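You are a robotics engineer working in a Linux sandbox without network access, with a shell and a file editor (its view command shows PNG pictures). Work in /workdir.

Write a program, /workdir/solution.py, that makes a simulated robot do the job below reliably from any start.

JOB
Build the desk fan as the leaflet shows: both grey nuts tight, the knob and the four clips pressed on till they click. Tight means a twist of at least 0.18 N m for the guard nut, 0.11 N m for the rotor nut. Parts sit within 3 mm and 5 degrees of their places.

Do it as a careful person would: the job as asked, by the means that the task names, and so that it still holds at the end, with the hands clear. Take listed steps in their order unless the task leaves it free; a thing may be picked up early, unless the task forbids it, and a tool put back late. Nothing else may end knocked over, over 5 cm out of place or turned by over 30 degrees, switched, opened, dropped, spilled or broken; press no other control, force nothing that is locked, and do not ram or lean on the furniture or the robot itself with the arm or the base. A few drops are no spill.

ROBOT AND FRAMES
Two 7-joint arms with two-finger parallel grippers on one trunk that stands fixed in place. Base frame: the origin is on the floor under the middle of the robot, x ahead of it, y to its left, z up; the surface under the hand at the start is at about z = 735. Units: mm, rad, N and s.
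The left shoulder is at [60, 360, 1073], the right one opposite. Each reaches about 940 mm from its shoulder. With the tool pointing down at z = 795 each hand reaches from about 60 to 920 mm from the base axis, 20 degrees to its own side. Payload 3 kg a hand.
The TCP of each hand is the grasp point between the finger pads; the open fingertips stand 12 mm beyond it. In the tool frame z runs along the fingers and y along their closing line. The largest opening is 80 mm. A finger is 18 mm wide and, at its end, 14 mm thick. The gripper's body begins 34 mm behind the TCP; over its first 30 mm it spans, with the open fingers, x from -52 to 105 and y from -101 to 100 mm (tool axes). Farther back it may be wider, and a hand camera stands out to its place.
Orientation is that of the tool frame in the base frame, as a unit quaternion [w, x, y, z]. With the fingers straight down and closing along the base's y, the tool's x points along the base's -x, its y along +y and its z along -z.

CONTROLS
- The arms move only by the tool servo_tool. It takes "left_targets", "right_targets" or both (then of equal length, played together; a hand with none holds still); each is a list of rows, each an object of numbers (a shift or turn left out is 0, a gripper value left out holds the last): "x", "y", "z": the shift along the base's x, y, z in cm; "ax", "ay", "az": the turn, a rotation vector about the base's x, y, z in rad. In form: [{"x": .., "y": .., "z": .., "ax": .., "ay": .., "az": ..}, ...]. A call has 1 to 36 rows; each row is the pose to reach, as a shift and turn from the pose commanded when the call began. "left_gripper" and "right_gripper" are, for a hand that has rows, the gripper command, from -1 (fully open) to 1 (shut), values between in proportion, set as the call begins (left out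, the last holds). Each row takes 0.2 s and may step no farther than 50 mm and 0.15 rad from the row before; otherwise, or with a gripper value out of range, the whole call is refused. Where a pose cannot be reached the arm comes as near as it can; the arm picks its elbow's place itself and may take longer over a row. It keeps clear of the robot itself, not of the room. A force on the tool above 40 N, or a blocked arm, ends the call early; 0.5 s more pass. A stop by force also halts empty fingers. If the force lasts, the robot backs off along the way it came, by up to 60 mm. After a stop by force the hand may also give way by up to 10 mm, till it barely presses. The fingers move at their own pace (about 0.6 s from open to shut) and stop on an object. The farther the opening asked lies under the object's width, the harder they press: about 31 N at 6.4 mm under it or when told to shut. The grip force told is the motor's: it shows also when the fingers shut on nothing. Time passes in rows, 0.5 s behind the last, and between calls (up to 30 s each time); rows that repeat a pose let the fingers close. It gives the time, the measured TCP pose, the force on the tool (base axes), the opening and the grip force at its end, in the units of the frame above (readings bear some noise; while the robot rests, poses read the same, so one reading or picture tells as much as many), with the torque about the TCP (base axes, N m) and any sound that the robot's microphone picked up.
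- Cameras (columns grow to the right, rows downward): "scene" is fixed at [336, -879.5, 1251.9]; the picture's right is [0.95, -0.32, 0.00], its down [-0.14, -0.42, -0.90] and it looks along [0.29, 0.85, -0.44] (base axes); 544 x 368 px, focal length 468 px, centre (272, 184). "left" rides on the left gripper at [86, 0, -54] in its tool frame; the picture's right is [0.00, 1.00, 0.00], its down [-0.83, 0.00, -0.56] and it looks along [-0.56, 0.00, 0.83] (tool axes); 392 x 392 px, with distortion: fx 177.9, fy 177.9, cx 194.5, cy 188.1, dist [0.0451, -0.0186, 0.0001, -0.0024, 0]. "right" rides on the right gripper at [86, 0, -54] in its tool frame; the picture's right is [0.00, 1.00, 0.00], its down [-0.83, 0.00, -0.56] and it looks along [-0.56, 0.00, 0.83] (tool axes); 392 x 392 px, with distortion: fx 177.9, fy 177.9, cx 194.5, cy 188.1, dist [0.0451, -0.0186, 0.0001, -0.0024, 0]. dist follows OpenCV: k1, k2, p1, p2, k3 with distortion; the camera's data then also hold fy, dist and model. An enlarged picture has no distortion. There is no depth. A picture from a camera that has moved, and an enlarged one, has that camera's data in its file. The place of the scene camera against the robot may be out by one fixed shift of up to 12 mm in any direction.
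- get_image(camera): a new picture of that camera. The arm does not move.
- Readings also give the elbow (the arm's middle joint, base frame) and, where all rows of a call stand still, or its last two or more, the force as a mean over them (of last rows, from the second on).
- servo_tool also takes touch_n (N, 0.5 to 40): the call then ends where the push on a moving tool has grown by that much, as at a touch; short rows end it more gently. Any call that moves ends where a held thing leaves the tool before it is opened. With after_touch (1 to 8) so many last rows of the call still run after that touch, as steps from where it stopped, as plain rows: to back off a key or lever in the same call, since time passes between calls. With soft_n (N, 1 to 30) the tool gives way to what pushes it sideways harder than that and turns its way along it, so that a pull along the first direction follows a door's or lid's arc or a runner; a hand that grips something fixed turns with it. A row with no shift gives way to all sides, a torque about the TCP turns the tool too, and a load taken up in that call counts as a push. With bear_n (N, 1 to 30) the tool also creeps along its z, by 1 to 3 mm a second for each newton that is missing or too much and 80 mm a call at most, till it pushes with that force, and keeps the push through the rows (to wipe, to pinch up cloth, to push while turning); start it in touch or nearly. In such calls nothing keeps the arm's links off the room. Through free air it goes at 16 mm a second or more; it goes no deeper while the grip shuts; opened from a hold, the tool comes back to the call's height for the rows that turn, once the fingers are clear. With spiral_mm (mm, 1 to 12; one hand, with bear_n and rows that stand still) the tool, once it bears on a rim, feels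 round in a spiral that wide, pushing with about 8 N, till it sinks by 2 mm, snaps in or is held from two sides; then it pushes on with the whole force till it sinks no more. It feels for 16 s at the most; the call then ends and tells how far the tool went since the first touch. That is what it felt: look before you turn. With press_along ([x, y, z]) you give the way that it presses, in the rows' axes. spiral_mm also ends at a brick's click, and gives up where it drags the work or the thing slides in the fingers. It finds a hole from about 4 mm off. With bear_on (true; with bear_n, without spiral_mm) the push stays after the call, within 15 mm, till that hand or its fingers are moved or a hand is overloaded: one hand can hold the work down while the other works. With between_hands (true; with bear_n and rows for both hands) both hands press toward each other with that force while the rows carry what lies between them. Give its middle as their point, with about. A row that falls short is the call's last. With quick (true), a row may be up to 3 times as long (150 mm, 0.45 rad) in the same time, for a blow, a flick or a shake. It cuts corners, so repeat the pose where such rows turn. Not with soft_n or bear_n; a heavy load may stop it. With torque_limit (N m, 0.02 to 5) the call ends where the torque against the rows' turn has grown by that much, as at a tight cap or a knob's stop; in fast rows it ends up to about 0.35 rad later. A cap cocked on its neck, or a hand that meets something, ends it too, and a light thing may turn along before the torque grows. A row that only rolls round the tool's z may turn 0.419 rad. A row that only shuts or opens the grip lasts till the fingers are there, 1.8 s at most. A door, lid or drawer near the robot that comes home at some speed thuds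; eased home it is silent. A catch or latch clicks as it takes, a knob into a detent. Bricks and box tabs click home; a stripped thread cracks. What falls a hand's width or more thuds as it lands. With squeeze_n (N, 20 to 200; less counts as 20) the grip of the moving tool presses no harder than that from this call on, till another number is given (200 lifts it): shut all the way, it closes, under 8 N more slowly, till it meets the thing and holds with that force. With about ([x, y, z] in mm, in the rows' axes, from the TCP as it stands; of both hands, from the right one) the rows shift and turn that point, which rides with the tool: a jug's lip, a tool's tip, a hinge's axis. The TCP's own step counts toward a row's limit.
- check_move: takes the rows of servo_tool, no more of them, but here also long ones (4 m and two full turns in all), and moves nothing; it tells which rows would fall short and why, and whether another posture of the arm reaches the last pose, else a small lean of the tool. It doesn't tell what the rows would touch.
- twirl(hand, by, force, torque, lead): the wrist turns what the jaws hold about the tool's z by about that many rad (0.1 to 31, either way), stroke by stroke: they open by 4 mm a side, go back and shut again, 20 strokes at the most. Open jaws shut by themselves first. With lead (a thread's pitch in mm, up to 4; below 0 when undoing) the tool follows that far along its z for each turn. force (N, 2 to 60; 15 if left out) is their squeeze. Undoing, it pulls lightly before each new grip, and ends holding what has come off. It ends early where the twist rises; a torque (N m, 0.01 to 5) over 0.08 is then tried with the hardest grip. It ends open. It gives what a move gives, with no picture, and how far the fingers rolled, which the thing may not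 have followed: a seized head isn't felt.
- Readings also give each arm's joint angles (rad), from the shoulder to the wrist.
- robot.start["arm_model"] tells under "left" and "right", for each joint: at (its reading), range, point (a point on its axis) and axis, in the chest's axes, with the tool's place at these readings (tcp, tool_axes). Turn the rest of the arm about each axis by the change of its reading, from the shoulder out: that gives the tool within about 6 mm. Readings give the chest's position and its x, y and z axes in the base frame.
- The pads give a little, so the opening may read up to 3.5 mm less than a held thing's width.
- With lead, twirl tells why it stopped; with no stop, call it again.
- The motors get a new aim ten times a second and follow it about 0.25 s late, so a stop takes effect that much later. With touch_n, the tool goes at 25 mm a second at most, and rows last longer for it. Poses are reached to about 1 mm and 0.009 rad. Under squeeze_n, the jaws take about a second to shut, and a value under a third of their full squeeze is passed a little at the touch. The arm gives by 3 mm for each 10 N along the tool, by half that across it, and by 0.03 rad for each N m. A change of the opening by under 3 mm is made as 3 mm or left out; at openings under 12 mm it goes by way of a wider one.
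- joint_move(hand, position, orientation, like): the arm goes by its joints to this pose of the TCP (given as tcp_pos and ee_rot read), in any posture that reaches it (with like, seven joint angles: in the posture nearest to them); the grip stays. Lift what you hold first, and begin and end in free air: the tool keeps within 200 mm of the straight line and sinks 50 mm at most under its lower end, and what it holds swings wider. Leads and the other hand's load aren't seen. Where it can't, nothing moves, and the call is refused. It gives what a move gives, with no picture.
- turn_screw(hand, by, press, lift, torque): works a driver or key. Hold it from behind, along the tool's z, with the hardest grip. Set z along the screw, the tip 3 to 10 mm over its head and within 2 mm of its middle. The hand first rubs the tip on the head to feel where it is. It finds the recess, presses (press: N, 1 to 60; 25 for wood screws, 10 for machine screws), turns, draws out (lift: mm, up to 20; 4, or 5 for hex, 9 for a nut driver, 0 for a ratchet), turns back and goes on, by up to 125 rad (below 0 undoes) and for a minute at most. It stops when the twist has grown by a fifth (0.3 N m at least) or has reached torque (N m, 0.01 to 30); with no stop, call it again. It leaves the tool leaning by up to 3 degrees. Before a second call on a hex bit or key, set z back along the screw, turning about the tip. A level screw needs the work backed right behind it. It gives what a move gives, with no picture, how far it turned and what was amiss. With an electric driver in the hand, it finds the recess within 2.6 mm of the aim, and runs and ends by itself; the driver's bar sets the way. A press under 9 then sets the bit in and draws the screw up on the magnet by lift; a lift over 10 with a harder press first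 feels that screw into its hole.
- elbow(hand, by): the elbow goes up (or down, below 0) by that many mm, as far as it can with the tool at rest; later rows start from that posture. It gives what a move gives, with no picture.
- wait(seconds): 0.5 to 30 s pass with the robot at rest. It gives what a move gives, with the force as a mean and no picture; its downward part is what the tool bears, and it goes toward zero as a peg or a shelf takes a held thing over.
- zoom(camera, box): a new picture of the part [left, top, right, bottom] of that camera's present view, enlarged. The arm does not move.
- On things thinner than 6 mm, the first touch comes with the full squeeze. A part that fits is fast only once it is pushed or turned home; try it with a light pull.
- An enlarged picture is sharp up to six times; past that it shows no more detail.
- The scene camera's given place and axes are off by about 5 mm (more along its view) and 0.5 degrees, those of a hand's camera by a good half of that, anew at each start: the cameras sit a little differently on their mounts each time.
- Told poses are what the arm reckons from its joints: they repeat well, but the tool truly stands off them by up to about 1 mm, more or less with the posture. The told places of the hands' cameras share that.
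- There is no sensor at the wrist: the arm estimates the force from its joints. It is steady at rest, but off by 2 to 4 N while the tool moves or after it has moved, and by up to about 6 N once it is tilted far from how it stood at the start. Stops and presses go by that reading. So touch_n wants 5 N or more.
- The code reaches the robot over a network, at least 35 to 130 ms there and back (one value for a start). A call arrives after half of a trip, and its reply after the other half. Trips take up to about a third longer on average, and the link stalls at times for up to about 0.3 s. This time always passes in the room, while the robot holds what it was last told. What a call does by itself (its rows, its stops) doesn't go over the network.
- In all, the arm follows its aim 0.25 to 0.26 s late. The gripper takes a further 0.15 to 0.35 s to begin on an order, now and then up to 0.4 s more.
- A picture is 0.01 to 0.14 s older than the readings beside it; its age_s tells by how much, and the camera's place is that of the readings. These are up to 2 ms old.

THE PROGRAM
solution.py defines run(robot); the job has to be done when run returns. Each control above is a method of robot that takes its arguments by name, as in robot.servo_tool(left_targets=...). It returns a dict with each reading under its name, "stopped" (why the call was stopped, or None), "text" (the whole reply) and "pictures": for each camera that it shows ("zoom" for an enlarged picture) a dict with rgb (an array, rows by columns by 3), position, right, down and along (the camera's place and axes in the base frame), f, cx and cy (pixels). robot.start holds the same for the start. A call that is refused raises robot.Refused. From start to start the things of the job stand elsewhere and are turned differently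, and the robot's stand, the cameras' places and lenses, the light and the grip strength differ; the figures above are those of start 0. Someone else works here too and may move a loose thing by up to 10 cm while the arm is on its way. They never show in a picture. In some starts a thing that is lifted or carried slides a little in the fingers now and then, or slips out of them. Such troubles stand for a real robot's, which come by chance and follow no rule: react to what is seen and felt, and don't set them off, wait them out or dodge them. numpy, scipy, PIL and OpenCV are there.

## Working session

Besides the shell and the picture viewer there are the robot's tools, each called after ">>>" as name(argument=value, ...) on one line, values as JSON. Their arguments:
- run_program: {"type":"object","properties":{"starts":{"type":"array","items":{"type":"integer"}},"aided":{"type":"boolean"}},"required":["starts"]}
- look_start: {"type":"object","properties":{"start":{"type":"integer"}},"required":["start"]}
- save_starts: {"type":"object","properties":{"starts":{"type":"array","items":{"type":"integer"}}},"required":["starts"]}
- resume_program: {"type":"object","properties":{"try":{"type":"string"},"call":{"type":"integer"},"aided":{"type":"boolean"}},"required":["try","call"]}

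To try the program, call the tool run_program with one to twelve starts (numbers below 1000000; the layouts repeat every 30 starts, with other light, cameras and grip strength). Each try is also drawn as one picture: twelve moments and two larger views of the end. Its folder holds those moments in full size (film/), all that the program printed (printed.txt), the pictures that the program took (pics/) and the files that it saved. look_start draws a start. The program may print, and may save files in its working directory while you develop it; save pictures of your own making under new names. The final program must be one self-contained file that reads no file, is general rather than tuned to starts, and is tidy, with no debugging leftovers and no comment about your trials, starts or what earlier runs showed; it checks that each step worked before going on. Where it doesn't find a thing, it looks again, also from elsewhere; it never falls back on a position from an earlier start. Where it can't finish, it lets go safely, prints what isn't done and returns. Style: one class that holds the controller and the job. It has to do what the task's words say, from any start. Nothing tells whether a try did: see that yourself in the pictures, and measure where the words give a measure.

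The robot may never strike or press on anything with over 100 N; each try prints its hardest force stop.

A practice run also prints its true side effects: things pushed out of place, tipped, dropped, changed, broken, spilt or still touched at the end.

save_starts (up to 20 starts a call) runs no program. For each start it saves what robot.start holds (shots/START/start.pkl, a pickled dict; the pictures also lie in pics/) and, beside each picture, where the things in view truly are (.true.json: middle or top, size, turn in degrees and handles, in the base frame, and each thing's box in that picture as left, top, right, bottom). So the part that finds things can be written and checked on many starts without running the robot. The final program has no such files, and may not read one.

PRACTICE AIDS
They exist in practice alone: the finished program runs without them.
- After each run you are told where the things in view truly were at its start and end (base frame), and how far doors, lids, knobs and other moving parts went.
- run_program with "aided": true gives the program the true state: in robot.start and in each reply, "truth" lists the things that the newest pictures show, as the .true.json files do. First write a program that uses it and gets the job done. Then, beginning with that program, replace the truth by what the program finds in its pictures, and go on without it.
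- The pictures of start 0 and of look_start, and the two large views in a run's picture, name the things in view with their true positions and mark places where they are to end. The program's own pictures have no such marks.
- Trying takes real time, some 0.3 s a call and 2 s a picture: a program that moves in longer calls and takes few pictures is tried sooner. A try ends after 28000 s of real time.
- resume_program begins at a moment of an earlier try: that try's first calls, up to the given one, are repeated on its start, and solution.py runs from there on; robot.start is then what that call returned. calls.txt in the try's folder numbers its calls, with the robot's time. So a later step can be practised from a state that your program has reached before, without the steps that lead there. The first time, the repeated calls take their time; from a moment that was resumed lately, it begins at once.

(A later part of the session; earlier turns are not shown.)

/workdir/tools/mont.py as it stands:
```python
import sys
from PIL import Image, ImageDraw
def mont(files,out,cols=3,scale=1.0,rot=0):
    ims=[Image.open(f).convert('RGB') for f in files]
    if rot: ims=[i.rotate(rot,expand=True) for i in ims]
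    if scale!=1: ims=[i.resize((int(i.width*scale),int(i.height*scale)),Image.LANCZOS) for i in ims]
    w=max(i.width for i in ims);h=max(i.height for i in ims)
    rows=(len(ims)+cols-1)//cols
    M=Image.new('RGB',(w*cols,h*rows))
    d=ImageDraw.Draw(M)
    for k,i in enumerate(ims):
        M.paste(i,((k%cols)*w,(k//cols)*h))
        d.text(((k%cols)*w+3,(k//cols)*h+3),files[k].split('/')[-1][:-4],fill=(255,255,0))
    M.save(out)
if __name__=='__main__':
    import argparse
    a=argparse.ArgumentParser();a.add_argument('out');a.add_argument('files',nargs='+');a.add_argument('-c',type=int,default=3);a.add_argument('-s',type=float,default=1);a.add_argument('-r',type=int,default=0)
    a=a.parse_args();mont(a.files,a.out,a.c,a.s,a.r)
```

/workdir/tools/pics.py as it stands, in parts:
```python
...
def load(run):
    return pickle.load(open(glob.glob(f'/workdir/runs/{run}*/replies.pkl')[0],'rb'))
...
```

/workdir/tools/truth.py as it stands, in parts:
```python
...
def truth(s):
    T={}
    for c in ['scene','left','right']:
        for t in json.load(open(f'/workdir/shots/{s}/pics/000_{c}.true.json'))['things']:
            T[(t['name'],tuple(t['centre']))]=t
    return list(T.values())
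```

```bash
cd /workdir; cat dev/x0.py dev/x1.py dev/x3.py dev/x4.py dev/rec.py build.py
```

```text
def T(c, name):
    return [t for t in c.truth if t['name'] == name]
def leaned(at, yaw, lean):
    return np.array([*at, *(-lean * heading(yaw + math.pi / 2)[:2]), yaw])
class X(Controller):
    def __init__(s, robot):
        super().__init__(robot)
        s.truth = list(robot.start.get('truth', []))
    def travel(s, h, goal, z=1000, **k):
        a = s.here(h); b = a.copy(); b[2] = max(a[2], z); c = goal.copy(); c[2] = max(z, goal[2])
        return s.move(h, b, c, goal, **k)
    def nadir(s, h, point, yaw, height):
        """stance with the camera straight above the point"""
        return upright(np.array(point) + UP * (height - 54) + 86 * heading(yaw), yaw)
    def spot(s, h, name, xy, yaw):
        r, _, _, top, _ = ROUND[name]
        g = pose([xy[0], xy[1], TABLE]); mid = g.at + UP * top / 2
        s.travel(h, s.nadir(h, g.at, yaw, 130) - [*(25*heading(yaw)), 0, 0, 0], z=min(1000, 1700 - xy[0]), opening=2 * r + 24)
        v1 = s.look(h, mid, r + 14)
        s.move(h, upright(g.at + UP * 55, yaw))
        v2 = s.look(h, mid, r + 14)
        o = round_outline(name, ON_MAT if name != 'rotor' else ANY)
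        g = search_pose([v1], o, g, lattice((5, 5, 0), 1), 1)
        return fit_pose([v1, v2], o, g, [3, 3, 1.5, 0, 0, 0], (2, 1.2, .8, .5, .5))
    def inhand(s, h, name, held):
        r, _, b, top, _ = ROUND[name]
        g = chain(s.tool(h), held)
        v = s.look(h, place(g, [0, 0, (b + top) / 2]), r + 12)
        g = chain(v.tool, held)
        f = fit_pose([v], round_outline(name, ANY), g, [1.5, 1.5, .05, .05, .05, 0], (2, 1.2, .8, .5, .5))
        m = chain(inverse(v.tool), f)
        note('  in hand', m.at, 'was', held.at, 'axis', np.degrees(m.axes[:, 2]))
        return m
    def pick(s, h, name, xy, yaw, tip, lean=0):
        f = s.spot(h, name, xy, yaw)
        g = leaned(f.at + UP * (tip + 12), yaw, lean)
        s.move(h, raised(g, 25), g, pace=20, rest=2)
        held = chain(inverse(s.tool(h)), f); held.at[1] = 0
        s.move(h, opening=0, rest=5)
        s.inhand(h, name, held)
        s.move(h, raised(s.here(h), 40), rest=2)
        s.inhand(h, name, held)
        return held
    def scene(s, point, radius):
        p = s.robot.start['pictures']['scene']
        A = np.array([p['right'], p['down'], p['along']]); l = A @ (np.array(point) - p['position'])
        u = np.array([p['cx'], p['cy']]) + p['f'] * l[:2] / l[2]; hw = p['f'] * radius / l[2]
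        box = [max(0, u[0] - hw), max(0, u[1] - hw), min(544, u[0] + hw), min(368, u[1] + hw)]
        return s.call('zoom', camera='scene', box=[round(float(b)) for b in box])
    def stand_guess(s):
        t = T(s, 'fan stand')[0]; a = math.radians(t['yaw'] - 90)
        return pose(np.array([*t['centre'][:2], TABLE]) - 25 * heading(a), spin(a)), a

    def head(s, h, st, yaw, height=150, outline=head_outline):
        s.travel(h, s.nadir(h, st.at + UP * 128, yaw, height), z=985, rest=2)
        vs = [s.look(h, st.at + UP * 135, 40), s.look(h, st.at + UP * 178, 14)]
        g = search_pose(vs, outline, st, lattice((4, 4, 0), .5), .6)
        return fit_pose(vs, outline, g, [2, 2, .7, 0, 0, .03], (1.5, 1, .7, .5, .5))
    def lower(s, h, g, depth, touch=7, pace=2):
        """g: stance just above first contact"""
        s.move(h, raised(g, 10), rest=0)
        s.move(h, g, pace=3, rest=1)
        e = s.tool(h).at - g[:3]; e[2] = 0
        note('   lag', e)
        g = g - [*e, 0, 0, 0]
        s.move(h, g, raised(g, -depth), pace=pace, touch_n=touch)
        return g
    def tr(s, *names):
        note('   TRUTH', [(t['name'], t['centre'], t['yaw'], t['tilt']) for t in s.now.get('truth', []) if t['name'] in names])
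    def roll(s, h, by, pace=.4, **k):
        n = math.ceil(abs(by) / pace)
        return s.call('servo_tool', **{h.name + '_targets': [dict(az=by * (i + 1) / n) for i in range(n)]}, **k)
def ang(f): return math.atan2(f.axes[1, 0], f.axes[0, 0])
def over(point, yaw, held, lean=0):
    return leaned(np.array(point) - stance_pose(leaned([0, 0, 0], yaw, lean)).axes @ held.at, yaw, lean)
def run(robot):
    s = X(robot); R, L = s.hands['right'], s.hands['left']
    note(s.calibrate(R), R.mount.at)
    s.move(L, upright([420, 430, 1040], 0))
    note(s.calibrate(L), L.mount.at)
    st, a = s.stand_guess()
    yaw = wrapped(a + math.pi)
    held = s.pick(R, 'knob', T(s, 'speed knob')[0]['centre'], 0.3, 4, .26)
    pin = place(st, PIN)
    g = leaned(pin + UP * 110 - 15 * heading(yaw), yaw, .26)
    s.travel(R, g)
    v1 = s.look(R, pin, 16); v3 = s.look(R, pin, 70)
    s.move(R, leaned(pin + UP * 45 - 5 * heading(yaw), yaw, .26), pace=20)
    v2 = s.look(R, pin, 16)
    st = search_pose([v1, v2], pin_outline, st, lattice((4, 4, 0), .5), .6)
    st = fit_pose([v1, v2], pin_outline, st, [2, 2, .5, 0, 0, 0], (1.2, .8, .5, .5))
    s.inhand(R, 'knob', held)
    pin = place(st, PIN)
    tcp = pin + UP * 3 - stance_pose(g).axes @ held.at
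    note('tcp', tcp)
    s.move(R, leaned(tcp, yaw, .26), pace=10, touch_n=8, rest=2)
    s.scene(pin + UP * 50, 110); s.look(R, pin, 30)
    s.move(R, leaned(tcp - UP * 18, yaw, .26), pace=2, touch_n=7)
    s.look(R, pin, 30)
    for n in (10, 15, 20, 25, 30):
        s.move(R, rest=6, bear_n=n, press_along=[0, 0, -1])
    s.look(R, pin, 30)
    s.move(R, opening=45, rest=4)
    s.move(R, raised(s.here(R), 150) - [*(20*heading(yaw)), 0, 0, 0])
    s.look(R, pin, 30); s.scene(pin + UP * 50, 110)
    # probe the hand's back against the head
    s.move(R, opening=80, rest=1)
    for d in (40, 50, 60, 70, 80):
        p = st.at + UP * (125 - d)
        s.move(R, upright(p - 100 * heading(yaw), yaw), rest=2)
        s.move(R, upright(p - 55 * heading(yaw), yaw), pace=2, touch_n=6)
        note('   BACK', d, np.linalg.norm((s.tool(R).at - st.at)[:2]) - 33)
        s.move(R, upright(p - 100 * heading(yaw), yaw))
    # palm over the shaft
    s.travel(R, upright(st.at + UP * 165, yaw), z=960, rest=2)
    s.move(R, upright(st.at + UP * 130, yaw), pace=1.5, touch_n=6)
    note('   PALM', TABLE + 182 - s.tool(R).at[2])
    s.scene(st.at + UP * 150, 90)
    s.move(R, raised(s.here(R), 80))
def part1(robot):
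    s = X(robot); R, L = s.hands['right'], s.hands['left']
    note(s.calibrate(R), R.mount.at)
    s.move(R, upright([420, -430, 1040], 0))
    note(s.calibrate(L), L.mount.at)
    st, a = s.stand_guess()
    t = T(s, 'bowl guard')[0]; b = math.radians(t['yaw'])
    bw = pose([*t['centre'][:2], TABLE], spin(b))
    yaw = wrapped(b - math.pi / 2)
    s.travel(L, s.nadir(L, bw.at, yaw, 250), opening=26)
    vs = [s.look(L, bw.at + UP * 20, 120), s.look(L, bw.at, 45)]
    bw = search_pose(vs, bowl_outline, bw, lattice((8, 8, 0), 1), 1)
    bw = fit_pose(vs, bowl_outline, bw, [3, 3, .5, 0, 0, .05], (3, 2, 1.2, .8, .6))
    yaw = wrapped(ang(bw) - math.pi / 2 + math.pi / 16)
    g = upright(bw.at + UP * 38 + 82.2 * heading(yaw + math.pi / 2), yaw)
    s.move(L, raised(g, 60), rest=0)
    s.move(L, g, pace=10, rest=2, touch_n=10)
    held = chain(inverse(s.tool(L)), bw)
    s.move(L, opening=0, rest=5)
    def check(held):
        g = chain(s.tool(L), held)
        vs = [s.look(L, g.at + UP * 20, 120), s.look(L, g.at, 45)]
        f = fit_pose(vs, bowl_outline, chain(vs[0].tool, held), [2, 2, 1.5, .02, .02, .05], (3, 2, 1.2, .8, .6))
        s.tr('bowl guard')
        return chain(inverse(vs[0].tool), f)
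    s.move(L, raised(g, 40), pace=20, rest=2)
    held = check(held)
    st = s.head(L, st, yaw + .3, 170)
    k = round(wrapped(ang(chain(s.tool(L), held)) - ang(st)) / (math.pi / 2))
    def goal(z): return s.stance(L, chain(pose(st.at + UP * z, st.axes @ spin(k * math.pi / 2)), inverse(held)))
    s.move(L, goal(192), rest=1)
    held = check(held)
    s.move(L, goal(145), pace=10, touch_n=8)
    held = check(held)
    for dx, dy, da in ((0, 0, 0), (1, 0, 0), (-1, 0, 0), (0, 1, 0), (0, -1, 0), (2, 0, 0), (-2, 0, 0), (0, 2, 0), (0, -2, 0), (0, 0, .04), (0, 0, -.04), (0, 0, 0)):
        def goal(z): return s.stance(L, chain(pose(place(st, [dx, dy, z]), st.axes @ spin(k * math.pi / 2 + da)), inverse(held)))
        s.move(L, goal(133), pace=4, rest=1)
        s.move(L, goal(124.5), pace=1.5, rest=3)
        f = chain(s.tool(L), held)
        s.look(L, st.at + UP * 130, 45)
        note('   OFF', dx, dy, da, 'is', within(st, f.at), s.now['left_force'], s.now['left_width'], [(t['centre'], t['yaw'], t['tilt']) for t in s.now['truth'] if t['name'] in ('bowl guard', 'fan stand')])
        s.move(L, goal(133), pace=4, rest=0)
    g = s.lower(L, goal(131), 7, pace=1)
    note('   BOWL bottom', chain(s.tool(L), held).at - st.at)
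    check(held)
    s.move(L, opening=22, rest=4)
    s.move(L, raised(s.here(L), 70))
    s.look(L, st.at + UP * 130, 45); s.tr('bowl guard')
    s.travel(L, upright([420, 430, 1040], 0))
    # guard nut
    held = s.pick(R, 'guard nut', T(s, 'guard nut')[0]['centre'], 0, 6)
    st = s.head(R, st, 0.3)
    s.move(R, over(st.at + UP * 192, .3, held), rest=1)
    s.move(R, over(st.at + UP * 165, 3.3, held), pace=10, rest=1) if False else None
    s.inhand(R, 'guard nut', held)
    g = s.lower(R, over(st.at + UP * 143, .3, held), 12, pace=1)
    note('   NUT bottom', chain(s.tool(R), held).at - st.at)
    s.look(R, st.at + UP * 140, 45); s.tr('guard nut')
    return s, R, L, st, held
def run(robot):
    s, R, L, st, held = part1(robot)
    for k in range(2):
        s.roll(R, -1, bear_n=6, torque_limit=.2)
        s.look(R, st.at + UP * 140, 45); s.tr('guard nut', 'fan stand')
def part2(robot):
    s, R, L, st, held = part1(robot)
    nut = [chain(s.tool(R), held)]
    def state():
        v = s.look(R, nut[0].at + UP * 6, 36); s.tr('guard nut', 'fan stand')
        nut[0] = fit_pose([v], round_outline('guard nut', ANY), pose([*st.at[:2], nut[0].at[2]]), [.1, .1, 3, 0, 0, 0], (3, 2, 1.2, .8, .5))
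        note('   j7', s.now['right_joint angles'][6], 'z', round(s.now['right_tcp_pos'][2] - TABLE, 1), 'NUT', round(nut[0].at[2] - TABLE, 2))
    def stroke(by, wait, opening, dz=0, pace=.4, **k):
        n = math.ceil(abs(by) / pace)
        return s.call('servo_tool', right_targets=[dict(z=0.0)] * wait + [dict(az=by * (i + 1) / n, z=dz * (i + 1) / n / 10) for i in range(n)], right_gripper=1 - opening / 40, **k)
    for k in range(9):
        back = s.now['right_joint angles'][6] + 3.3
        stroke(back, 3, 62)
        s.resync(R)
        g = s.here(R); g[:2] = st.at[:2]; g[2] = max(TABLE + 149.3, nut[0].at[2] + 16)
        s.move(R, g, rest=1)
        state()
        if nut[0].at[2] - TABLE < 129.9: break
        stroke(-5.1, 6, 0, -.5)
    return s, R, L, st, state, stroke
def run(robot):
    s, R, L, st, state, stroke = part2(robot)
    s.move(R, opening=0, rest=4)
    for k in range(10):
        stroke(-.5, 0, 0, pace=.1); state()
def part3(robot):
    s, R, L, st, state, stroke = part2(robot)
    s.move(R, opening=0, rest=4)
    for k in range(10):
        stroke(-.5, 0, 0, pace=.1); state()
    stroke(s.now['right_joint angles'][6] + 3.3, 3, 62); s.resync(R)
    g = s.here(R); g[:2] = st.at[:2]; g[2] = TABLE + 149.3
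    s.move(R, g, rest=1)
    return s, R, L, st, state, stroke
def run(robot):
    s, R, L, st, state, stroke = part3(robot)
    s.move(R, opening=0, rest=4)
    for k in range(24):
        r = stroke(-.2, 0, 0, pace=.05); state()
        if 'crack' in r['text']: break
def run(robot):
    s, R, L, st, state, stroke = part3(robot)
    for tq in (.2, .3):
        r = s.call('twirl', hand='right', by=3, force=20, torque=tq, lead=1.25); state()
        note(r['text'][-400:])
    s.resync(R)
    for F in (8, 16, 28):
        stroke(s.now['right_joint angles'][6] + 3.3, 3, 62); s.resync(R)
        g = s.here(R); g[:2] = st.at[:2]; g[2] = TABLE + 149.5
        s.move(R, g, rest=1); s.move(R, opening=0, rest=4)
        for k in range(10):
            r = stroke(-.1, 0, 0, pace=.025, bear_n=F); state()
        s.move(R, raised(s.here(R), F * .3), rest=1)

# ---------------- development recorder ----------------
import pickle, time, traceback, os, sys
np.set_printoptions(suppress=True, precision=2, linewidth=170)
_T = open("trace.txt", "w")
_FITS = []
def note(*a):
    print(*a, file=_T, flush=True)
def _draw(view, items, text):
    im = (255 * (view.rgb / 255.) ** .7).astype(np.uint8).copy()
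    if view.hidden is not None:
        im[view.hidden > 0] = (im[view.hidden > 0] * [.7, .7, 1]).astype(np.uint8)
    for frame, edge, col in items:
        px, n = edge_pixels(view, frame, edge); ok = in_sight(view, px)
        for p in px[ok]:
            cv2.circle(im, tuple(np.round(p * 16).astype(int)), 15, col, -1, cv2.LINE_AA, 4)
    cv2.putText(im, text, (3, 13), 0, .42, (255, 255, 0), 1, cv2.LINE_AA)
    return im
_fit_pose = fit_pose
def fit_pose(views, outline, guess, freedom, *a, **k):
    r = _fit_pose(views, outline, guess, freedom, *a, **k)
    n = len(_FITS); _FITS.append(n)
    who = sys._getframe(1).f_code.co_name
    ims = [_draw(v, [(r, outline(v, r), (255, 0, 0))], f"{n} {who} c{Recorder.n} s={r.support:.2f}") for v in views[:4]]
    h = max(i.shape[0] for i in ims)
    cv2.imwrite(f"fit{n:03d}.jpg", np.hstack([np.pad(i, ((0, h - i.shape[0]), (0, 0), (0, 0))) for i in ims])[..., ::-1], [1, 88])
    note(f"  fit{n:03d} {who} at", r.at, "moved", r.at - guess.at, "turn(deg)", np.degrees(turn_of(r.axes @ guess.axes.T)), "support %.2f" % r.support)
    return r
def _pack(r):
    r = dict(r); r["pictures"] = {n: {**p, "rgb": cv2.imencode(".png", p["rgb"])[1]} for n, p in r.get("pictures", {}).items()}
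    return r
def _unpack(r):
    r = dict(r); r["pictures"] = {n: {**p, "rgb": cv2.imdecode(p["rgb"], 1)} for n, p in r["pictures"].items()}
    return r
class Recorder:
    n = 0
    def __init__(s, robot):
        s._r = robot; s.start = robot.start; s.Refused = robot.Refused; s.pics = []; s.verbose = False; s.old = []
        if globals().get("REPLAY"):
            s.old = [(n, k, _unpack(r)) for n, k, r in pickle.load(open(REPLAY[0] + "/replies.pkl", "rb"))[:REPLAY[1] + 1]]
            s.start = s.old.pop(0)[2]
        s.last = dict(s.start); s.replies = [("start", {}, _pack(s.start))]
    def __getattr__(s, name):
        f = getattr(s._r, name)
        def g(**k):
            if s.old:
                n, _, r = s.old.pop(0)
                assert n == name, f"replay mismatch at call {Recorder.n + 1}: {n} vs {name}"
                if not s.old: note("---- replay ends with the next call ----")
            else:
                try: r = f(**k)
                except s.Refused as e:
                    note("REFUSED", name, str(e)[:300]); raise
            Recorder.n += 1
            s.replies.append((name, k, _pack(r)))
            s.last.update({a: b for a, b in r.items() if a != "pictures"})
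            who = []
            fr = sys._getframe(2)
            while fr is not None and len(who) < 3:
                who.append(fr.f_code.co_name); fr = fr.f_back
            h = k.get("hand") or k.get("camera") or ("left" if "left_targets" in k else "right" if "right_targets" in k else s.last.get("_h", "right")); s.last["_h"] = h
            opts = {a: b for a, b in k.items() if not a.endswith("targets") and a not in ("hand", "camera")}
            if name in ("zoom", "get_image"):
                note(f"c{Recorder.n} {name} {h}", "<".join(who))
            elif name == "check_move":
                note(f"c{Recorder.n} check", h, r["text"][:160].replace("\n", " "))
            else:
                if h not in ("left", "right"): h = "right"
                L = s.last
                extra = [l for l in r["text"].split("\n") if l and not l.startswith(("left_", "right_", "t:", "chest")) and "joints allow" not in l and l != r.get("stopped")]
                note(f"c{Recorder.n} t={L['t']} {name} {h[0]} n={len(k.get(h + '_targets', []))}", opts or "", "<".join(who), "|", L[h + "_tcp_pos"], "F", L[h + "_force"], "M", L[h + "_moment"],
                     "w", L[h + "_width"], L[h + "_grasp_force"], "| STOP " + str(r["stopped"]).replace("; the commanded pose now lies on the row's line, as far along as the tool got", "").replace("the force on the tool changed by as much as was asked", "touch") if r.get("stopped") else "", "|", " ".join(extra)[:400])
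                if s.verbose: note(r["text"], {a: b for a, b in r.items() if a not in ("text", "pictures", "truth") and not a.startswith(("left", "right"))})
            return r
        return g
_run = run
def run(robot):
    rec = Recorder(robot); t0 = time.process_time()
    try:
        _run(rec)
    except Exception:
        note(traceback.format_exc()); print(traceback.format_exc()[-900:])
    note("cpu", round(time.process_time() - t0, 1), "calls", Recorder.n, "t", rec.last["t"])
    pickle.dump(rec.replies, open("replies.pkl", "wb"))
import sys,glob
files=[a for a in sys.argv[1:] if ':' not in a]
t='\n\n'.join(open('/workdir/'+f).read().rstrip('\n')+'\n' for f in files)
for a in sys.argv[1:]:
    if ':' in a:
        r,n=a.split(':');t+=f"REPLAY=({glob.glob('/workdir/runs/'+r+'*')[0]!r},{n})\n"
compile(t,'s','exec');open('/workdir/solution.py','w').write(t);print('built')
```

```bash
cd /workdir; cat dev/x5.py dev/x6.py dev/x7.py dev/sv0.py; cat tools/truth.py tools/pics.py tools/fits.py tools/tr.py; ls runs; ls shots/0 shots/0/pics; cat shots/0/pics/*scene*.true.json | head -c 2500
```

```text
def part4(robot):
    s, R, L, st, state, stroke = part3(robot)
    for tq in (.2, .3):
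        r = s.call('twirl', hand='right', by=3, force=20, torque=tq, lead=1.25); state()
    s.resync(R)
    R.yaw = R.yaw
    note('yaw', R.yaw, s.now['right_joint angles'])
    # sync yaw with j7
    q = s.now['right_joint angles']
    y = wrapped(R.yaw); y += 2 * math.pi * round((0.5 - q[6] - y) / (2 * math.pi)); R.yaw = y
    s.move(R, opening=62, rest=3)
    s.move(R, raised(s.here(R), 80))
    # spacer
    y = 3.2
    f = pose([698.67, -82.57, TABLE])
    g = leaned(f.at + UP * 15.5, y, .2)
    s.travel(R, raised(g, 40) + [8, 0, 0, 0, 0, 0], z=980, opening=40)
    s.move(R, g, pace=10, rest=2, touch_n=8)
    held = chain(inverse(s.tool(R)), f); held.at[1] = 0
    s.move(R, opening=0, rest=5)
    s.inhand(R, 'spacer', held)
    s.move(R, raised(g, 40) + [8, 0, 0, 0, 0, 0], raised(g, 230) + [20, 0, 0, 0, 0, 0])
    s.move(R, leaned([680, -83, 985], 0, .2))
    st = pose(st.at, spin(math.radians(-81 - 90)))
    st = s.head(R, st, 0.0, 170, shaft_outline)
    s.move(R, over(st.at + UP * 195, 0, held, .2), rest=1)
    s.inhand(R, 'spacer', held)
    g = s.lower(R, over(st.at + UP * 185, 0, held, .2), 43, pace=2)
    note('   SPACER bottom', chain(s.tool(R), held).at - st.at)
    s.look(R, st.at + UP * 150, 45); s.tr('shaft spacer')
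    s.move(R, opening=34, rest=4)
    s.move(R, raised(s.here(R), 70))
    s.look(R, st.at + UP * 150, 45); s.tr('shaft spacer')
    s.travel(R, upright([420, -430, 1040], 0))
    held = s.pick(L, 'rotor', (730.6, 128.3), -0.3, 15)
    st = s.head(L, st, -.3, 170, shaft_outline)
    s.travel(L, over(st.at + UP * 200, -.3, held), z=960, rest=1)
    s.inhand(L, 'rotor', held)
    g = s.lower(L, over(st.at + UP * 185, -.3, held), 38, pace=2)
    note('   ROTOR bottom', chain(s.tool(L), held).at - st.at)
    s.look(L, st.at + UP * 160, 75); s.tr('fan rotor')
    s.move(L, opening=56, rest=4)
    s.move(L, raised(s.here(L), 70))
    s.look(L, st.at + UP * 160, 75); s.tr('fan rotor')
    s.travel(L, upright([420, 430, 1040], 0))
    # rotor nut
    held = s.pick(R, 'rotor nut', T(s, 'rotor nut')[0]['centre'], 0, 3)
    st = s.head(R, st, 0, 170, shaft_outline)
    s.travel(R, over(st.at + UP * 200, 0, held), z=960, rest=1)
    s.inhand(R, 'rotor nut', held)
    g = s.lower(R, over(st.at + UP * 185, 0, held), 14, pace=1)
    note('   RNUT bottom', chain(s.tool(R), held).at - st.at)
    s.look(R, st.at + UP * 180, 45); s.tr('rotor nut', 'fan rotor')
    return s, R, L, st, held, stroke

def part5(robot):
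    s, R, L, st, held, stroke = part4(robot)
    def state():
        v = s.look(R, st.at + UP * 182, 30); s.tr('rotor nut', 'fan rotor', 'fan stand')
        f = fit_pose([v], round_outline('rotor nut', ANY), pose([*st.at[:2], nut[0]]), [.1, .1, 3, 0, 0, 0], (3, 2, 1.2, .8, .5))
        note('   j7', s.now['right_joint angles'][6], 'z', round(s.now['right_tcp_pos'][2] - TABLE, 1), 'NUT', round(f.at[2] - TABLE, 2))
    nut = [chain(s.tool(R), held).at[2]]
    for k in range(7):
        stroke(s.now['right_joint angles'][6] + 3.0, 3, 42); s.resync(R)
        g = s.here(R); g[:2] = st.at[:2]; g[2] = nut[0] + 15
        s.move(R, g, rest=1); state()
        stroke(-4.7, 6, 0, -.9); nut[0] -= .93
    stroke(s.now['right_joint angles'][6] + 3.0, 3, 42); s.resync(R)
    g = s.here(R); g[:2] = st.at[:2]; g[2] = nut[0] + 15
    s.move(R, g, rest=1); state()
    return s, R, L, st, state, stroke
def run(robot):
    s, R, L, st, state, stroke = part5(robot)
    r = s.call('twirl', hand='right', by=12, force=20, torque=.15, lead=1.25); state()
    note(r['text'][-300:])
def part6(robot):
    s, R, L, st, state, stroke = part5(robot)
    r = s.call('twirl', hand='right', by=12, force=20, torque=.15, lead=1.25); state()
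    s.resync(R)
    q = s.now['right_joint angles']
    y = wrapped(R.yaw); y += 2 * math.pi * round((0.5 - q[6] - y) / (2 * math.pi)); R.yaw = y
    s.move(R, raised(s.here(R), 60))
    # mounted bowl
    def bowl_seen(view, frame):
        return np.vstack([silhouette(view, frame, solid([(86, 24), (86, 34)]), LIGHT, 96), tab_outline(view, frame)] + [peg_outline(i)(view, frame) for i in range(4)])
    bw = pose(st.at + UP * 125, spin(math.radians(98)))
    s.travel(R, s.nadir(R, bw.at + UP * 34, 0, 230), rest=2)
    vs = [s.look(R, bw.at + UP * 34, 120)] + [s.look(R, place(bw, p + UP * 40), 20) for p in PEGS]
    bw = fit_pose(vs, bowl_seen, bw, [3, 3, 1, 0, 0, .05], (3, 2, 1.2, .8, .6)); s.tr('bowl guard')
    # dome
    t = T(s, 'domed guard')[0]
    d = pose([*t['centre'][:2], TABLE], spin(math.radians(t['yaw'])))
    yaw = wrapped(math.radians(t['yaw']) - math.pi / 4)
    s.travel(R, s.nadir(R, d.at, yaw, 250), opening=70)
    vs = [s.look(R, d.at + UP * 20, 120)] + [s.look(R, place(d, p + UP * 2), 20) for p in PEGS]
    d = search_pose(vs[:1], dome_outline, d, lattice((8, 8, 0), 1), 1)
    d = fit_pose(vs, dome_outline, d, [3, 3, 1, 0, 0, .05], (3, 2, 1.2, .8, .6))
    g = upright(d.at + UP * 50, yaw)
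    s.move(R, raised(g, 40), rest=0); s.move(R, g, pace=10, rest=2, touch_n=8)
    held = chain(inverse(s.tool(R)), d)
    s.move(R, opening=0, rest=5)
    def check(held):
        g = chain(s.tool(R), held)
        vs = [s.look(R, place(g, p + UP * 2), 22) for p in PEGS if within(s.tool(R), place(g, p))[0] > -50] + [s.look(R, g.at + UP * 40, 34)]
        f = fit_pose(vs, dome_outline, chain(vs[0].tool, held), [2, 2, 1.5, .02, .02, .05], (3, 2, 1.2, .8, .6))
        s.tr('domed guard')
        return chain(inverse(vs[0].tool), f)
    s.move(R, raised(g, 40), pace=20, rest=2)
    held = check(held)
    k = round(wrapped(ang(chain(s.tool(R), held)) - ang(bw)) / (math.pi / 2))
    def goal(z): return s.stance(R, chain(pose(bw.at + UP * z, bw.axes @ spin(k * math.pi / 2)), inverse(held)))
    s.travel(R, goal(80), z=1010, rest=2)
    held = check(held)
    s.move(R, goal(60), pace=10, rest=2)
    check(held)
    g = s.lower(R, goal(53), 21, pace=1.5)
    note('   DOME bottom', chain(s.tool(R), held).at - st.at)
    check(held)
    s.move(R, opening=66, rest=4)
    s.move(R, raised(s.here(R), 80))
    s.look(R, bw.at + UP * 40, 120); s.tr('domed guard', 'bowl guard')
    return s, R, L, st, bw
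def clip(s, R, bw, xy, i, forces=(8, 12, 16, 20, 25, 30), tilt=0):
    peg = place(bw, PEGS[i] + UP * 50)
    out = math.atan2(*(peg - bw.at)[1::-1])
    yaw = out + math.pi
    yaw = (yaw + 1.5) % (2 * math.pi) - 1.5
    held = s.pick(R, 'clip', xy, 0 if xy[1] < -200 else 1.3, 5)
    def tabs(view, frame):
        return tab_outline(view, frame)
    s.travel(R, s.nadir(R, bw.at + UP * 34, yaw, 200), rest=2)
    vs = [s.look(R, place(bw, p + UP * 36), 24) for p in PEGS]
    bw = fit_pose(vs, tabs, bw, [2, 2, .5, 0, 0, .03], (2, 1.2, .8, .6))
    peg = place(bw, PEGS[i] + UP * 50)
    s.move(R, s.nadir(R, peg, yaw, 130), rest=2); s.look(R, peg, 18)
    s.move(R, upright(peg + UP * 42, yaw), rest=2)
    s.look(R, peg, 16)
    s.inhand(R, 'clip', held)
    s.lower(R, over(peg + UP * 3, yaw, held), 18, pace=1.5)
    note('   CLIP bottom', chain(s.tool(R), held).at - bw.at)
    for n in forces if chain(s.tool(R), held).at[2] - bw.at[2] < 46 else ():
        r = s.move(R, rest=6, bear_n=n, press_along=[-tilt * math.cos(out), -tilt * math.sin(out), -1])
        note('   CLIP bottom', chain(s.tool(R), held).at - bw.at)
        s.look(R, peg, 40); s.tr('fan stand', 'guard clip')
        if 'heard' in r['text']: break
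    s.move(R, opening=32, rest=4)
    s.move(R, raised(s.here(R), 70))
    s.look(R, peg, 40); s.tr('fan stand', 'guard clip')
def run(robot):
    s, R, L, st, bw = part6(robot)
    order = sorted(range(4), key=lambda i: -place(bw, PEGS[i])[0])
    clip(s, R, bw, (721, -448), order[0])
    clip(s, R, bw, (784, -221), order[3], (15, 25, 30))
    clip(s, R, bw, (760, -106), order[2], (26, 30), .15)
def run(robot):
    s, R, L, st, state, stroke = part5(robot)
    r = s.call('twirl', hand='right', by=12, force=20, torque=.08, lead=1.25); state()
    note(r['text'][-200:])
    s.resync(R)
    for F in (1, 6, 12, 18):
        stroke(s.now['right_joint angles'][6] + 2.5, 3, 42); s.resync(R)
        g = s.here(R); g[:2] = st.at[:2]; g[2] = TABLE + 187
        s.move(R, g, rest=1); s.move(R, opening=0, rest=4)
        for k in range(6):
            r = stroke(-.1, 0, 0, pace=.025, **(dict(bear_n=F) if F > 1 else {})); state()
        s.move(R, raised(s.here(R), F * .3), rest=1)
import sys,pickle,time,functools
sys.path.insert(0,'/workdir/tools')
exec(''.join(open('/workdir/src/'+f).read() for f in('core.py','models.py','survey.py')))
from truth import truth
from dv import told
N={'stand':'fan stand','bowl':'bowl guard','dome':'domed guard','rotor':'fan rotor','knob':'speed knob','guard nut':'guard nut','spacer':'shaft spacer','rotor nut':'rotor nut','clip':'guard clip'}
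ims=[]
for s in (0,1,2,3,6,9,10,14,16,21,25,27):
    L=[l for l in pickle.load(open(f'/workdir/runs/006_start{s}/log.pkl','rb')) if l['tag']=='sv2' and l['box'][1]==0]
    t0=time.time();views=[]
    for h in('left','right'):
        vs=[make_view(l['pic'],told(l['pic'])) for l in L if l['hand']==h];m=mat_hue(vs)
        for v in vs: v.tints=tints(v,m)
        views+=vs
    lv=functools.lru_cache(None)(lambda z:overhead(views,z))
    T=truth(s);out=f'{s}: '
    for n in N:
        sc,yw=match(lv,n);tr=[]
        for t in T:
            if t['name']==N[n]:
                c=np.array(t['centre'][:2])
                if n=='stand': c=c-25*heading(math.radians(t['yaw']-90))[:2]
                d=np.linalg.norm(CELLS-c,axis=2);i=np.unravel_index(np.argmax(sc*(d<15)),d.shape);tr.append('%.2f(%d)'%(sc[i],d[i]));sc[d<(110 if n in('stand','bowl','dome','rotor') else 28)]=0
        out+=f"{n[:7]} {' '.join(tr)}/{sc.max():.2f}  "
    print(out.replace('0.','.'),'%.1fs'%(time.time()-t0))
    o=lv(6);ims.append((255*np.dstack([o[...,BRASS_TINT]+o[...,ORANGE_TINT],.4*o[...,BARE]+o[...,BRASS_TINT],o[...,GREY_TINT]+.3*o[...,SOLID]]).clip(0,1)).astype(np.uint8)[::-1,::-1,::-1][40:340,70:590])
cv2.imwrite('/workdir/v/a.png',np.vstack([np.hstack(ims[i:i+3]) for i in range(0,12,3)]))
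import json,glob
def truth(s):
    T={}
    for c in ['scene','left','right']:
        for t in json.load(open(f'/workdir/shots/{s}/pics/000_{c}.true.json'))['things']:
            T[(t['name'],tuple(t['centre']))]=t
    return list(T.values())
import sys,pickle,argparse,cv2,numpy as np,glob
def load(run):
    return pickle.load(open(glob.glob(f'/workdir/runs/{run}*/replies.pkl')[0],'rb'))
def picture(L,i):
    p=dict(list(L[i][2]['pictures'].values())[0]);p['rgb']=cv2.imdecode(p['rgb'],1);return p
if __name__=='__main__':
    a=argparse.ArgumentParser();a.add_argument('run');a.add_argument('idx');a.add_argument('-o',default='/workdir/v/a.png');a.add_argument('-c',type=int,default=4);a.add_argument('-s',type=float,default=1)
    a=a.parse_args();L=load(a.run);ims=[]
    for i in eval('np.r_[%s]'%a.idx):
        if i>=len(L) or not L[i][2]['pictures']: continue
        im=picture(L,i)['rgb'];k=a.s*392/im.shape[1]
        im=cv2.resize(im,None,fx=k,fy=k,interpolation=cv2.INTER_AREA if k<1 else cv2.INTER_CUBIC)
        cv2.putText(im,f"c{i}",(3,13),0,.42,(255,255,0),1,cv2.LINE_AA);ims.append(im)
    h=max(i.shape[0] for i in ims);w=max(i.shape[1] for i in ims);c=min(a.c,len(ims))
    M=np.zeros((h*((len(ims)+c-1)//c),w*c,3),np.uint8)
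    for k,i in enumerate(ims): M[k//c*h:k//c*h+i.shape[0],k%c*w:k%c*w+i.shape[1]]=i
    cv2.imwrite(a.o,M[...,::-1])
import sys,argparse,cv2,numpy as np,glob
a=argparse.ArgumentParser();a.add_argument('run');a.add_argument('idx');a.add_argument('-o',default='/workdir/v/b.png');a.add_argument('-c',type=int,default=4);a.add_argument('-s',type=float,default=1)
a=a.parse_args();d=glob.glob(f'/workdir/runs/{a.run}*')[0];ims=[]
for i in eval('np.r_[%s]'%a.idx):
    im=cv2.imread(f'{d}/fit{i:03d}.jpg')
    if im is None: continue
    ims+=[cv2.resize(im[:,k:k+392],None,fx=a.s,fy=a.s,interpolation=cv2.INTER_AREA if a.s<1 else cv2.INTER_CUBIC) for k in range(0,im.shape[1],392)]
h=max(i.shape[0] for i in ims);w=max(i.shape[1] for i in ims);c=min(a.c,len(ims))
M=np.zeros((h*((len(ims)+c-1)//c),w*c,3),np.uint8)
for k,i in enumerate(ims): M[k//c*h:k//c*h+i.shape[0],k%c*w:k%c*w+i.shape[1]]=i
cv2.imwrite(a.o,M)
import sys,re,glob
t=open(glob.glob(f'/workdir/runs/{sys.argv[1]}*/trace.txt')[0]).read()
i=t.find('replay ends'); t=t[max(i,0):]
pat=sys.argv[2] if len(sys.argv)>2 else '.'
for l in t.split('\n'):
    if ' zoom ' in l or not re.search(pat,l): continue
    l=re.sub(r"servo_tool |turn\(deg\)|<run|<part\d|'|\.0(?=[,\]\)])","",l); l=re.sub(r"(left|right)_gripper","g",l); l=re.sub(r"(\.\d\d)\d+",r"\1",l); l=re.sub(r" +"," ",l)
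    print(l[:int(sys.argv[3]) if len(sys.argv)>3 else 200])
003_start0
004_start0
005_start0
006_start0
006_start1
006_start10
006_start14
006_start16
006_start2
006_start21
006_start25
006_start27
006_start3
006_start6
006_start9
007_start0
008_start0
009_start0
010_start0
011_start0
012_start0
013_start0
014_start0
015_start0
016_start0
017_start0
018_start0
019_start0
020_start0
021_start0
022_start0
023_start0
024_start0
025_start0
026_start0
027_start0
028_start0
029_start0
shots/0:
pics
start.pkl

shots/0/pics:
000_left.json
000_left.png
000_left.true.json
000_right.json
000_right.png
000_right.true.json
000_scene.json
000_scene.png
000_scene.true.json
{"time_s": 0.0, "things": [{"name": "fan stand", "centre": [539.0, -105.0, 826.0], "size": [120.0, 160.0, 182.0], "yaw": -73.0, "tilt": 0, "foot_top_z": [735.0, 917.0], "box": [203, 155, 288, 264]}, {"name": "bowl guard", "centre": [483.0, 82.0, 760.0], "size": [172.0, 172.0, 50.0], "yaw": 89.0, "tilt": 0, "foot_top_z": [735.0, 785.0], "box": [162, 169, 239, 216]}, {"name": "shaft spacer", "centre": [699.0, -83.0, 739.0], "size": [18.0, 18.0, 9.0], "yaw": -29.0, "tilt": 0, "foot_top_z": [735.0, 744.0], "box": [311, 218, 319, 226]}, {"name": "fan rotor", "centre": [729.0, 125.0, 746.0], "size": [134.0, 134.0, 22.0], "yaw": -78.0, "tilt": 0, "foot_top_z": [735.0, 757.0], "box": [268, 167, 321, 192]}, {"name": "domed guard", "centre": [505.0, -319.0, 758.0], "size": [172.0, 172.0, 47.0], "yaw": 63.0, "tilt": 0, "foot_top_z": [735.0, 782.0], "box": [201, 275, 315, 357]}, {"name": "speed knob", "centre": [764.0, -32.0, 743.0], "size": [28.0, 28.0, 16.0], "yaw": 39.0, "tilt": 0, "foot_top_z": [735.0, 751.0], "box": [326, 200, 339, 212]}, {"name": "guard nut", "centre": [688.0, -374.0, 741.0], "size": [50.0, 50.0, 11.0], "yaw":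 177.0, "tilt": 0, "foot_top_z": [735.0, 746.0], "box": [364, 298, 396, 323]}, {"name": "rotor nut", "centre": [752.0, -335.0, 743.0], "size": [28.0, 28.0, 17.0], "yaw": 126.0, "tilt": 0, "foot_top_z": [735.0, 752.0], "box": [392, 278, 410, 296]}, {"name": "guard clip", "centre": [784.0, -221.0, 744.0], "size": [16.0, 16.0, 18.0], "yaw": -161.0, "tilt": 0, "foot_top_z": [735.0, 753.0], "box": [379, 242, 388, 254]}, {"name": "guard clip", "centre": [760.0, -106.0, 744.0], "size": [16.0, 16.0, 18.0], "yaw": -167.0, "tilt": 0, "foot_top_z": [735.0, 753.0], "box": [342, 216, 350, 227]}, {"name": "guard clip", "centre": [659.0, -147.0, 744.0], "size": [16.0, 16.0, 18.0], "yaw": 16.0, "tilt": 0, "foot_top_z": [735.0, 753.0], "box": [305, 233, 313, 245]}, {"name": "guard clip", "centre": [721.0, -448.0, 744.0], "size": [16.0, 16.0, 18.0], "yaw": -110.0, "tilt": 0, "foot_top_z": [735.0, 753.0], "box": [418, 328, 431, 344]}, {"name": "suitcase wheel", "centre": [550.0, -499.0, 741.0], "size": [52.0, 52.0, 12.0], "yaw": -90.0, "tilt": 0, "foot_top_z": [735.0, 747.0]}, {"name": "suitcase wheel", "centre": [636.0, -499.0, 741.0], "size": [52.0, 52.0, 12.0], "yaw": -90.0, "tilt": 0, "foot_top_z": [735.0, 747.0], "box": [375, 361, 406, 368]}, {"name": "suitcase wheel", "centre": [550.0, -585.0, 741.0], "size": [52.0, 52.0, 12.0], "yaw": -90.0, "tilt": 0,
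```

View /workdir/start0/pics/000_scene.png

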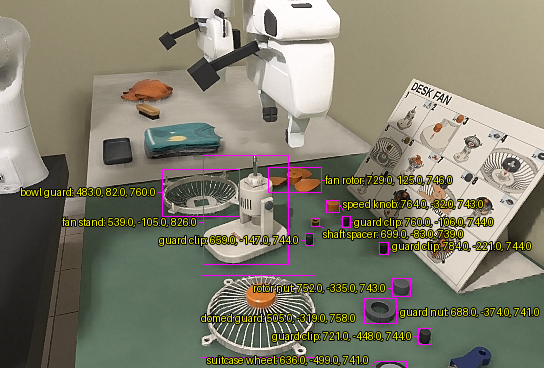

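```bash
cd /workdir; cat > tools/lay.py <<'E'
import sys,math,cv2,numpy as np
sys.path.insert(0,'/workdir/tools')
from truth import truth
R={'bowl guard':(107,(200,200,200)),'domed guard':(107,(0,140,255)),'fan rotor':(67,(0,80,200)),'speed knob':(14,(0,140,255)),'guard nut':(25,(255,80,80)),'shaft spacer':(9,(0,255,255)),'rotor nut':(14,(255,0,255)),'guard clip':(8,(0,255,0))}
k=.24
def P(x,y): return (int((600-y)*k*16),int((1000-x)*k*16))
ims=[]
for s in range(30):
    im=np.zeros((int(800*k),int(1250*k),3),np.uint8)+30
    for t in truth(s):
        x,y=t['centre'][:2]
        if t['name'] in R: cv2.circle(im,P(x,y),int(R[t['name']][0]*k*16),R[t['name']][1],1 if R[t['name']][0]>30 else -1,cv2.LINE_AA,4)
        else:
            a=math.radians(t['yaw']);u=np.array([math.cos(a),math.sin(a)])*t['size'][0]/2;v=np.array([-math.sin(a),math.cos(a)])*t['size'][1]/2
            pts=np.array([P(*(np.array([x,y])+i*u+j*v)) for i,j in((1,1),(1,-1),(-1,-1),(-1,1))])
            cv2.polylines(im,[pts],True,(255,255,255) if t['name']=='fan stand' else (110,110,110),1,cv2.LINE_AA,4)
            if t['name']=='fan stand':
                c=np.array([x,y])+25*v/80;cv2.circle(im,P(*c),30,(255,255,255),-1,cv2.LINE_AA,4)
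    cv2.drawMarker(im,tuple(np.array(P(400,0))//16),(0,0,255),0,6)
    cv2.putText(im,str(s),(3,14),0,.5,(255,255,255),1);im[0]=im[:,0]=90;ims.append(im)
cv2.imwrite('/workdir/v/a.png',np.vstack([np.hstack(ims[i:i+5]) for i in range(0,30,5)]))
E
python tools/lay.py
```

```text
(no output)
```

View /workdir/v/a.png

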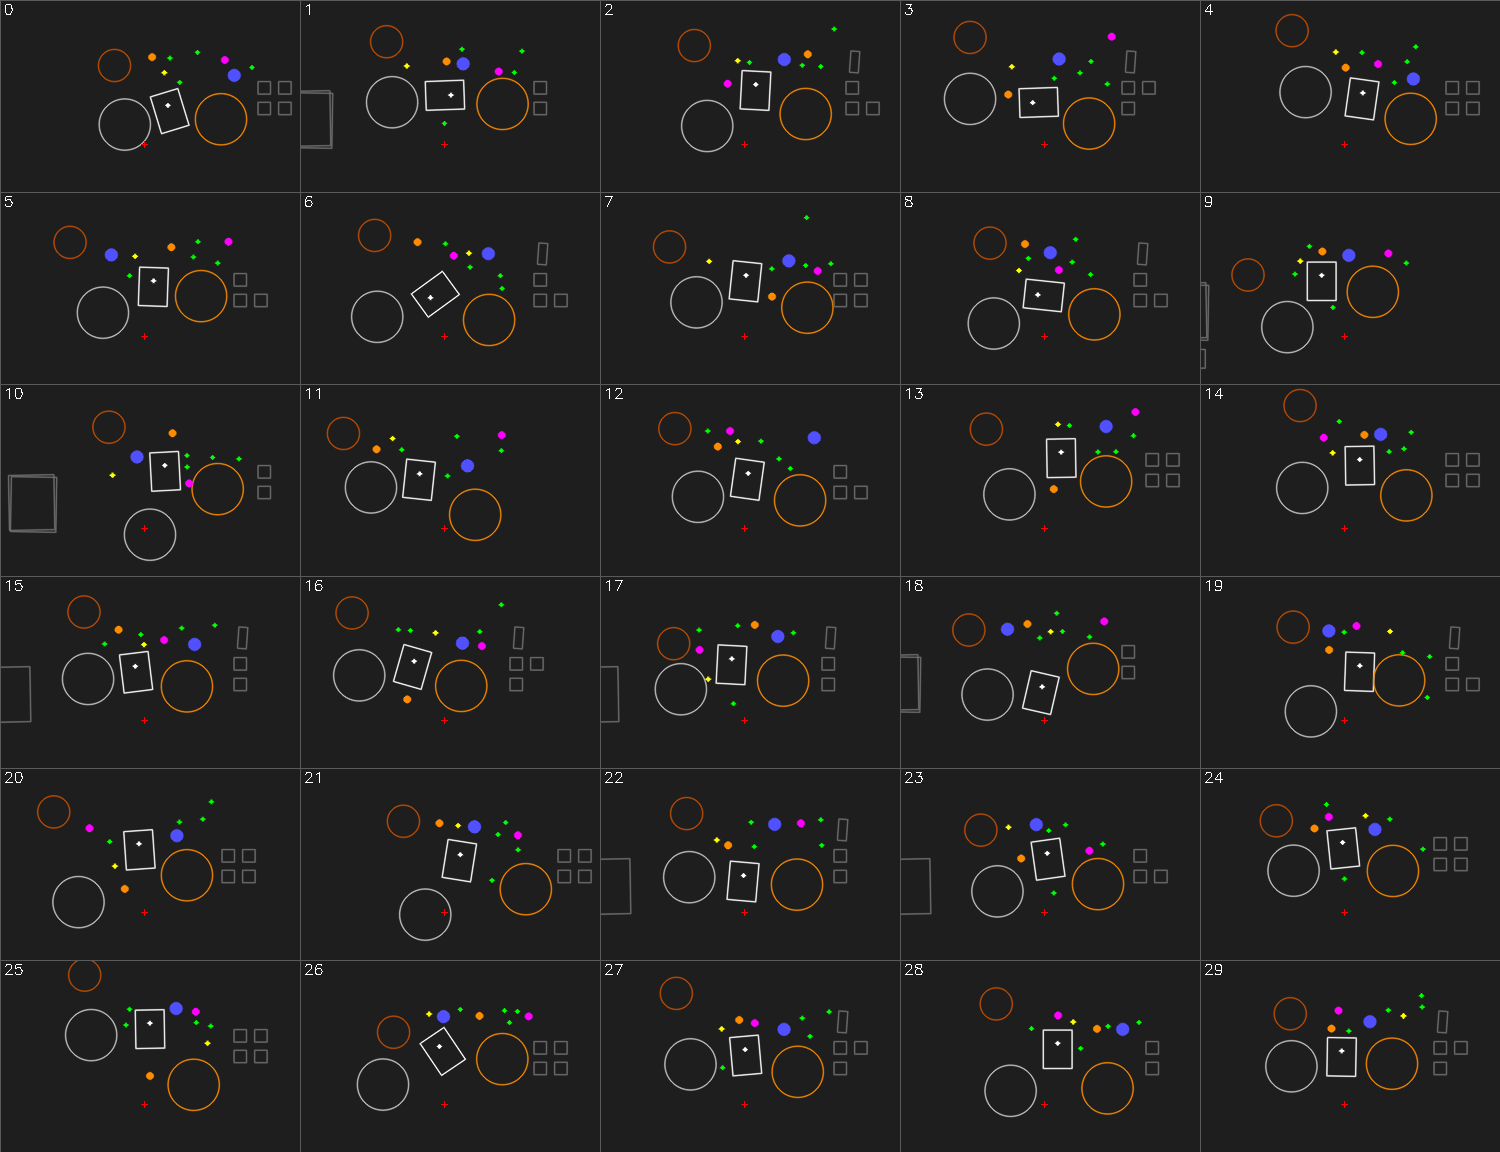

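```bash
cd /workdir; python - <<'E'
import sys,math,numpy as np,pickle
sys.path.insert(0,'tools')
from truth import truth
out=[]
for s in range(30):
    for t in truth(s):
        if t['name'] in('fan rotor','speed knob','guard nut','shaft spacer','rotor nut','guard clip'):
            x,y=t['centre'][:2];D=math.hypot(x-60,abs(y)-360)
            out.append((round(D),s,t['name'],x,y))
out.sort(reverse=True);print(len(out),[sum(o[0]>d for o in out) for d in(740,760,778,800,820,840)])
for o in out[:22]:print(o)
S=pickle.load(open('shots/0/start.pkl','rb'));print([ (j['range']) for j in S['arm_model']['right']['joints']] if 'joints' in S['arm_model']['right'] else S['arm_model']['right'])
E
python tools/mont.py -h | head -20
```

```text
270 [107, 76, 42, 19, 11, 5]
(886, 25, 'fan rotor', 939.0, 249.0)
(870, 14, 'fan rotor', 912.0, 185.0)
(856, 14, 'guard clip', 846.0, 22.0)
(845, 18, 'guard clip', 847.0, -51.0)
(841, 7, 'guard clip', 895.0, -259.0)
(840, 24, 'guard clip', 850.0, 75.0)
(832, 13, 'shaft spacer', 834.0, -56.0)
(831, 16, 'guard clip', 882.0, -237.0)
(826, 4, 'fan rotor', 874.0, 218.0)
(825, 13, 'rotor nut', 885.0, -379.0)
(821, 2, 'guard clip', 881.0, -374.0)
(810, 13, 'guard clip', 829.0, -104.0)
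(809, 6, 'guard clip', 786.0, -4.0)
(807, 27, 'fan rotor', 863.0, 284.0)
(807, 17, 'guard clip', 795.0, 28.0)
(805, 20, 'guard clip', 861.0, -279.0)
(804, 29, 'rotor nut', 791.0, 25.0)
(804, 12, 'rotor nut', 806.0, 60.0)
(803, 17, 'speed knob', 798.0, -43.0)
(799, 15, 'fan rotor', 852.0, 252.0)
(797, 19, 'rotor nut', 794.0, -50.0)
(796, 18, 'speed knob', 802.0, 71.0)
{'at': [-0.01239, -0.25307, 0.01222, 2.3534, 0.00349, 1.04144, -0.00209], 'range': [[-2.86234, 2.86234], [-1.72788, 1.72788], [-2.86234, 2.86234], [0.10472, 3.03687], [-2.86234, 2.86234], [-0.57596, 3.12414], [-3.64774, 2.07694]], 'point': [[60.0, -360.0, 0.0], [60.0, -360.0, 0.0], [-19.1, -359.0, 305.9], [60.8, -359.0, 326.6], [433.9, -359.6, 203.8], [433.9, -359.6, 203.8], [521.8, -359.8, 96.8]], 'axis': [[0.0, 0.0, 1.0], [0.0124, 0.9999, 0.0], [-0.2503, 0.0031, 0.9682], [0.0005, 1.0, -0.0031], [0.863, -0.002, -0.5052], [0.0023, 1.0, 0.0], [-0.0003, 0.0, -1.0]], 'slides': [False, False, False, False, False, False, False], 'tcp': [521.8, -359.8, -3.2], 'tool_axes': [[-1.0, 0.0002, 0.0003], [0.0002, 1.0, 0.0], [-0.0003, 0.0, -1.0]]}
usage: mont.py [-h] [-c C] [-s S] [-r R] out files [files ...]

positional arguments:
  out
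  files

options:
  -h, --help  show this help message and exit
  -c C
  -s S
  -r R
```

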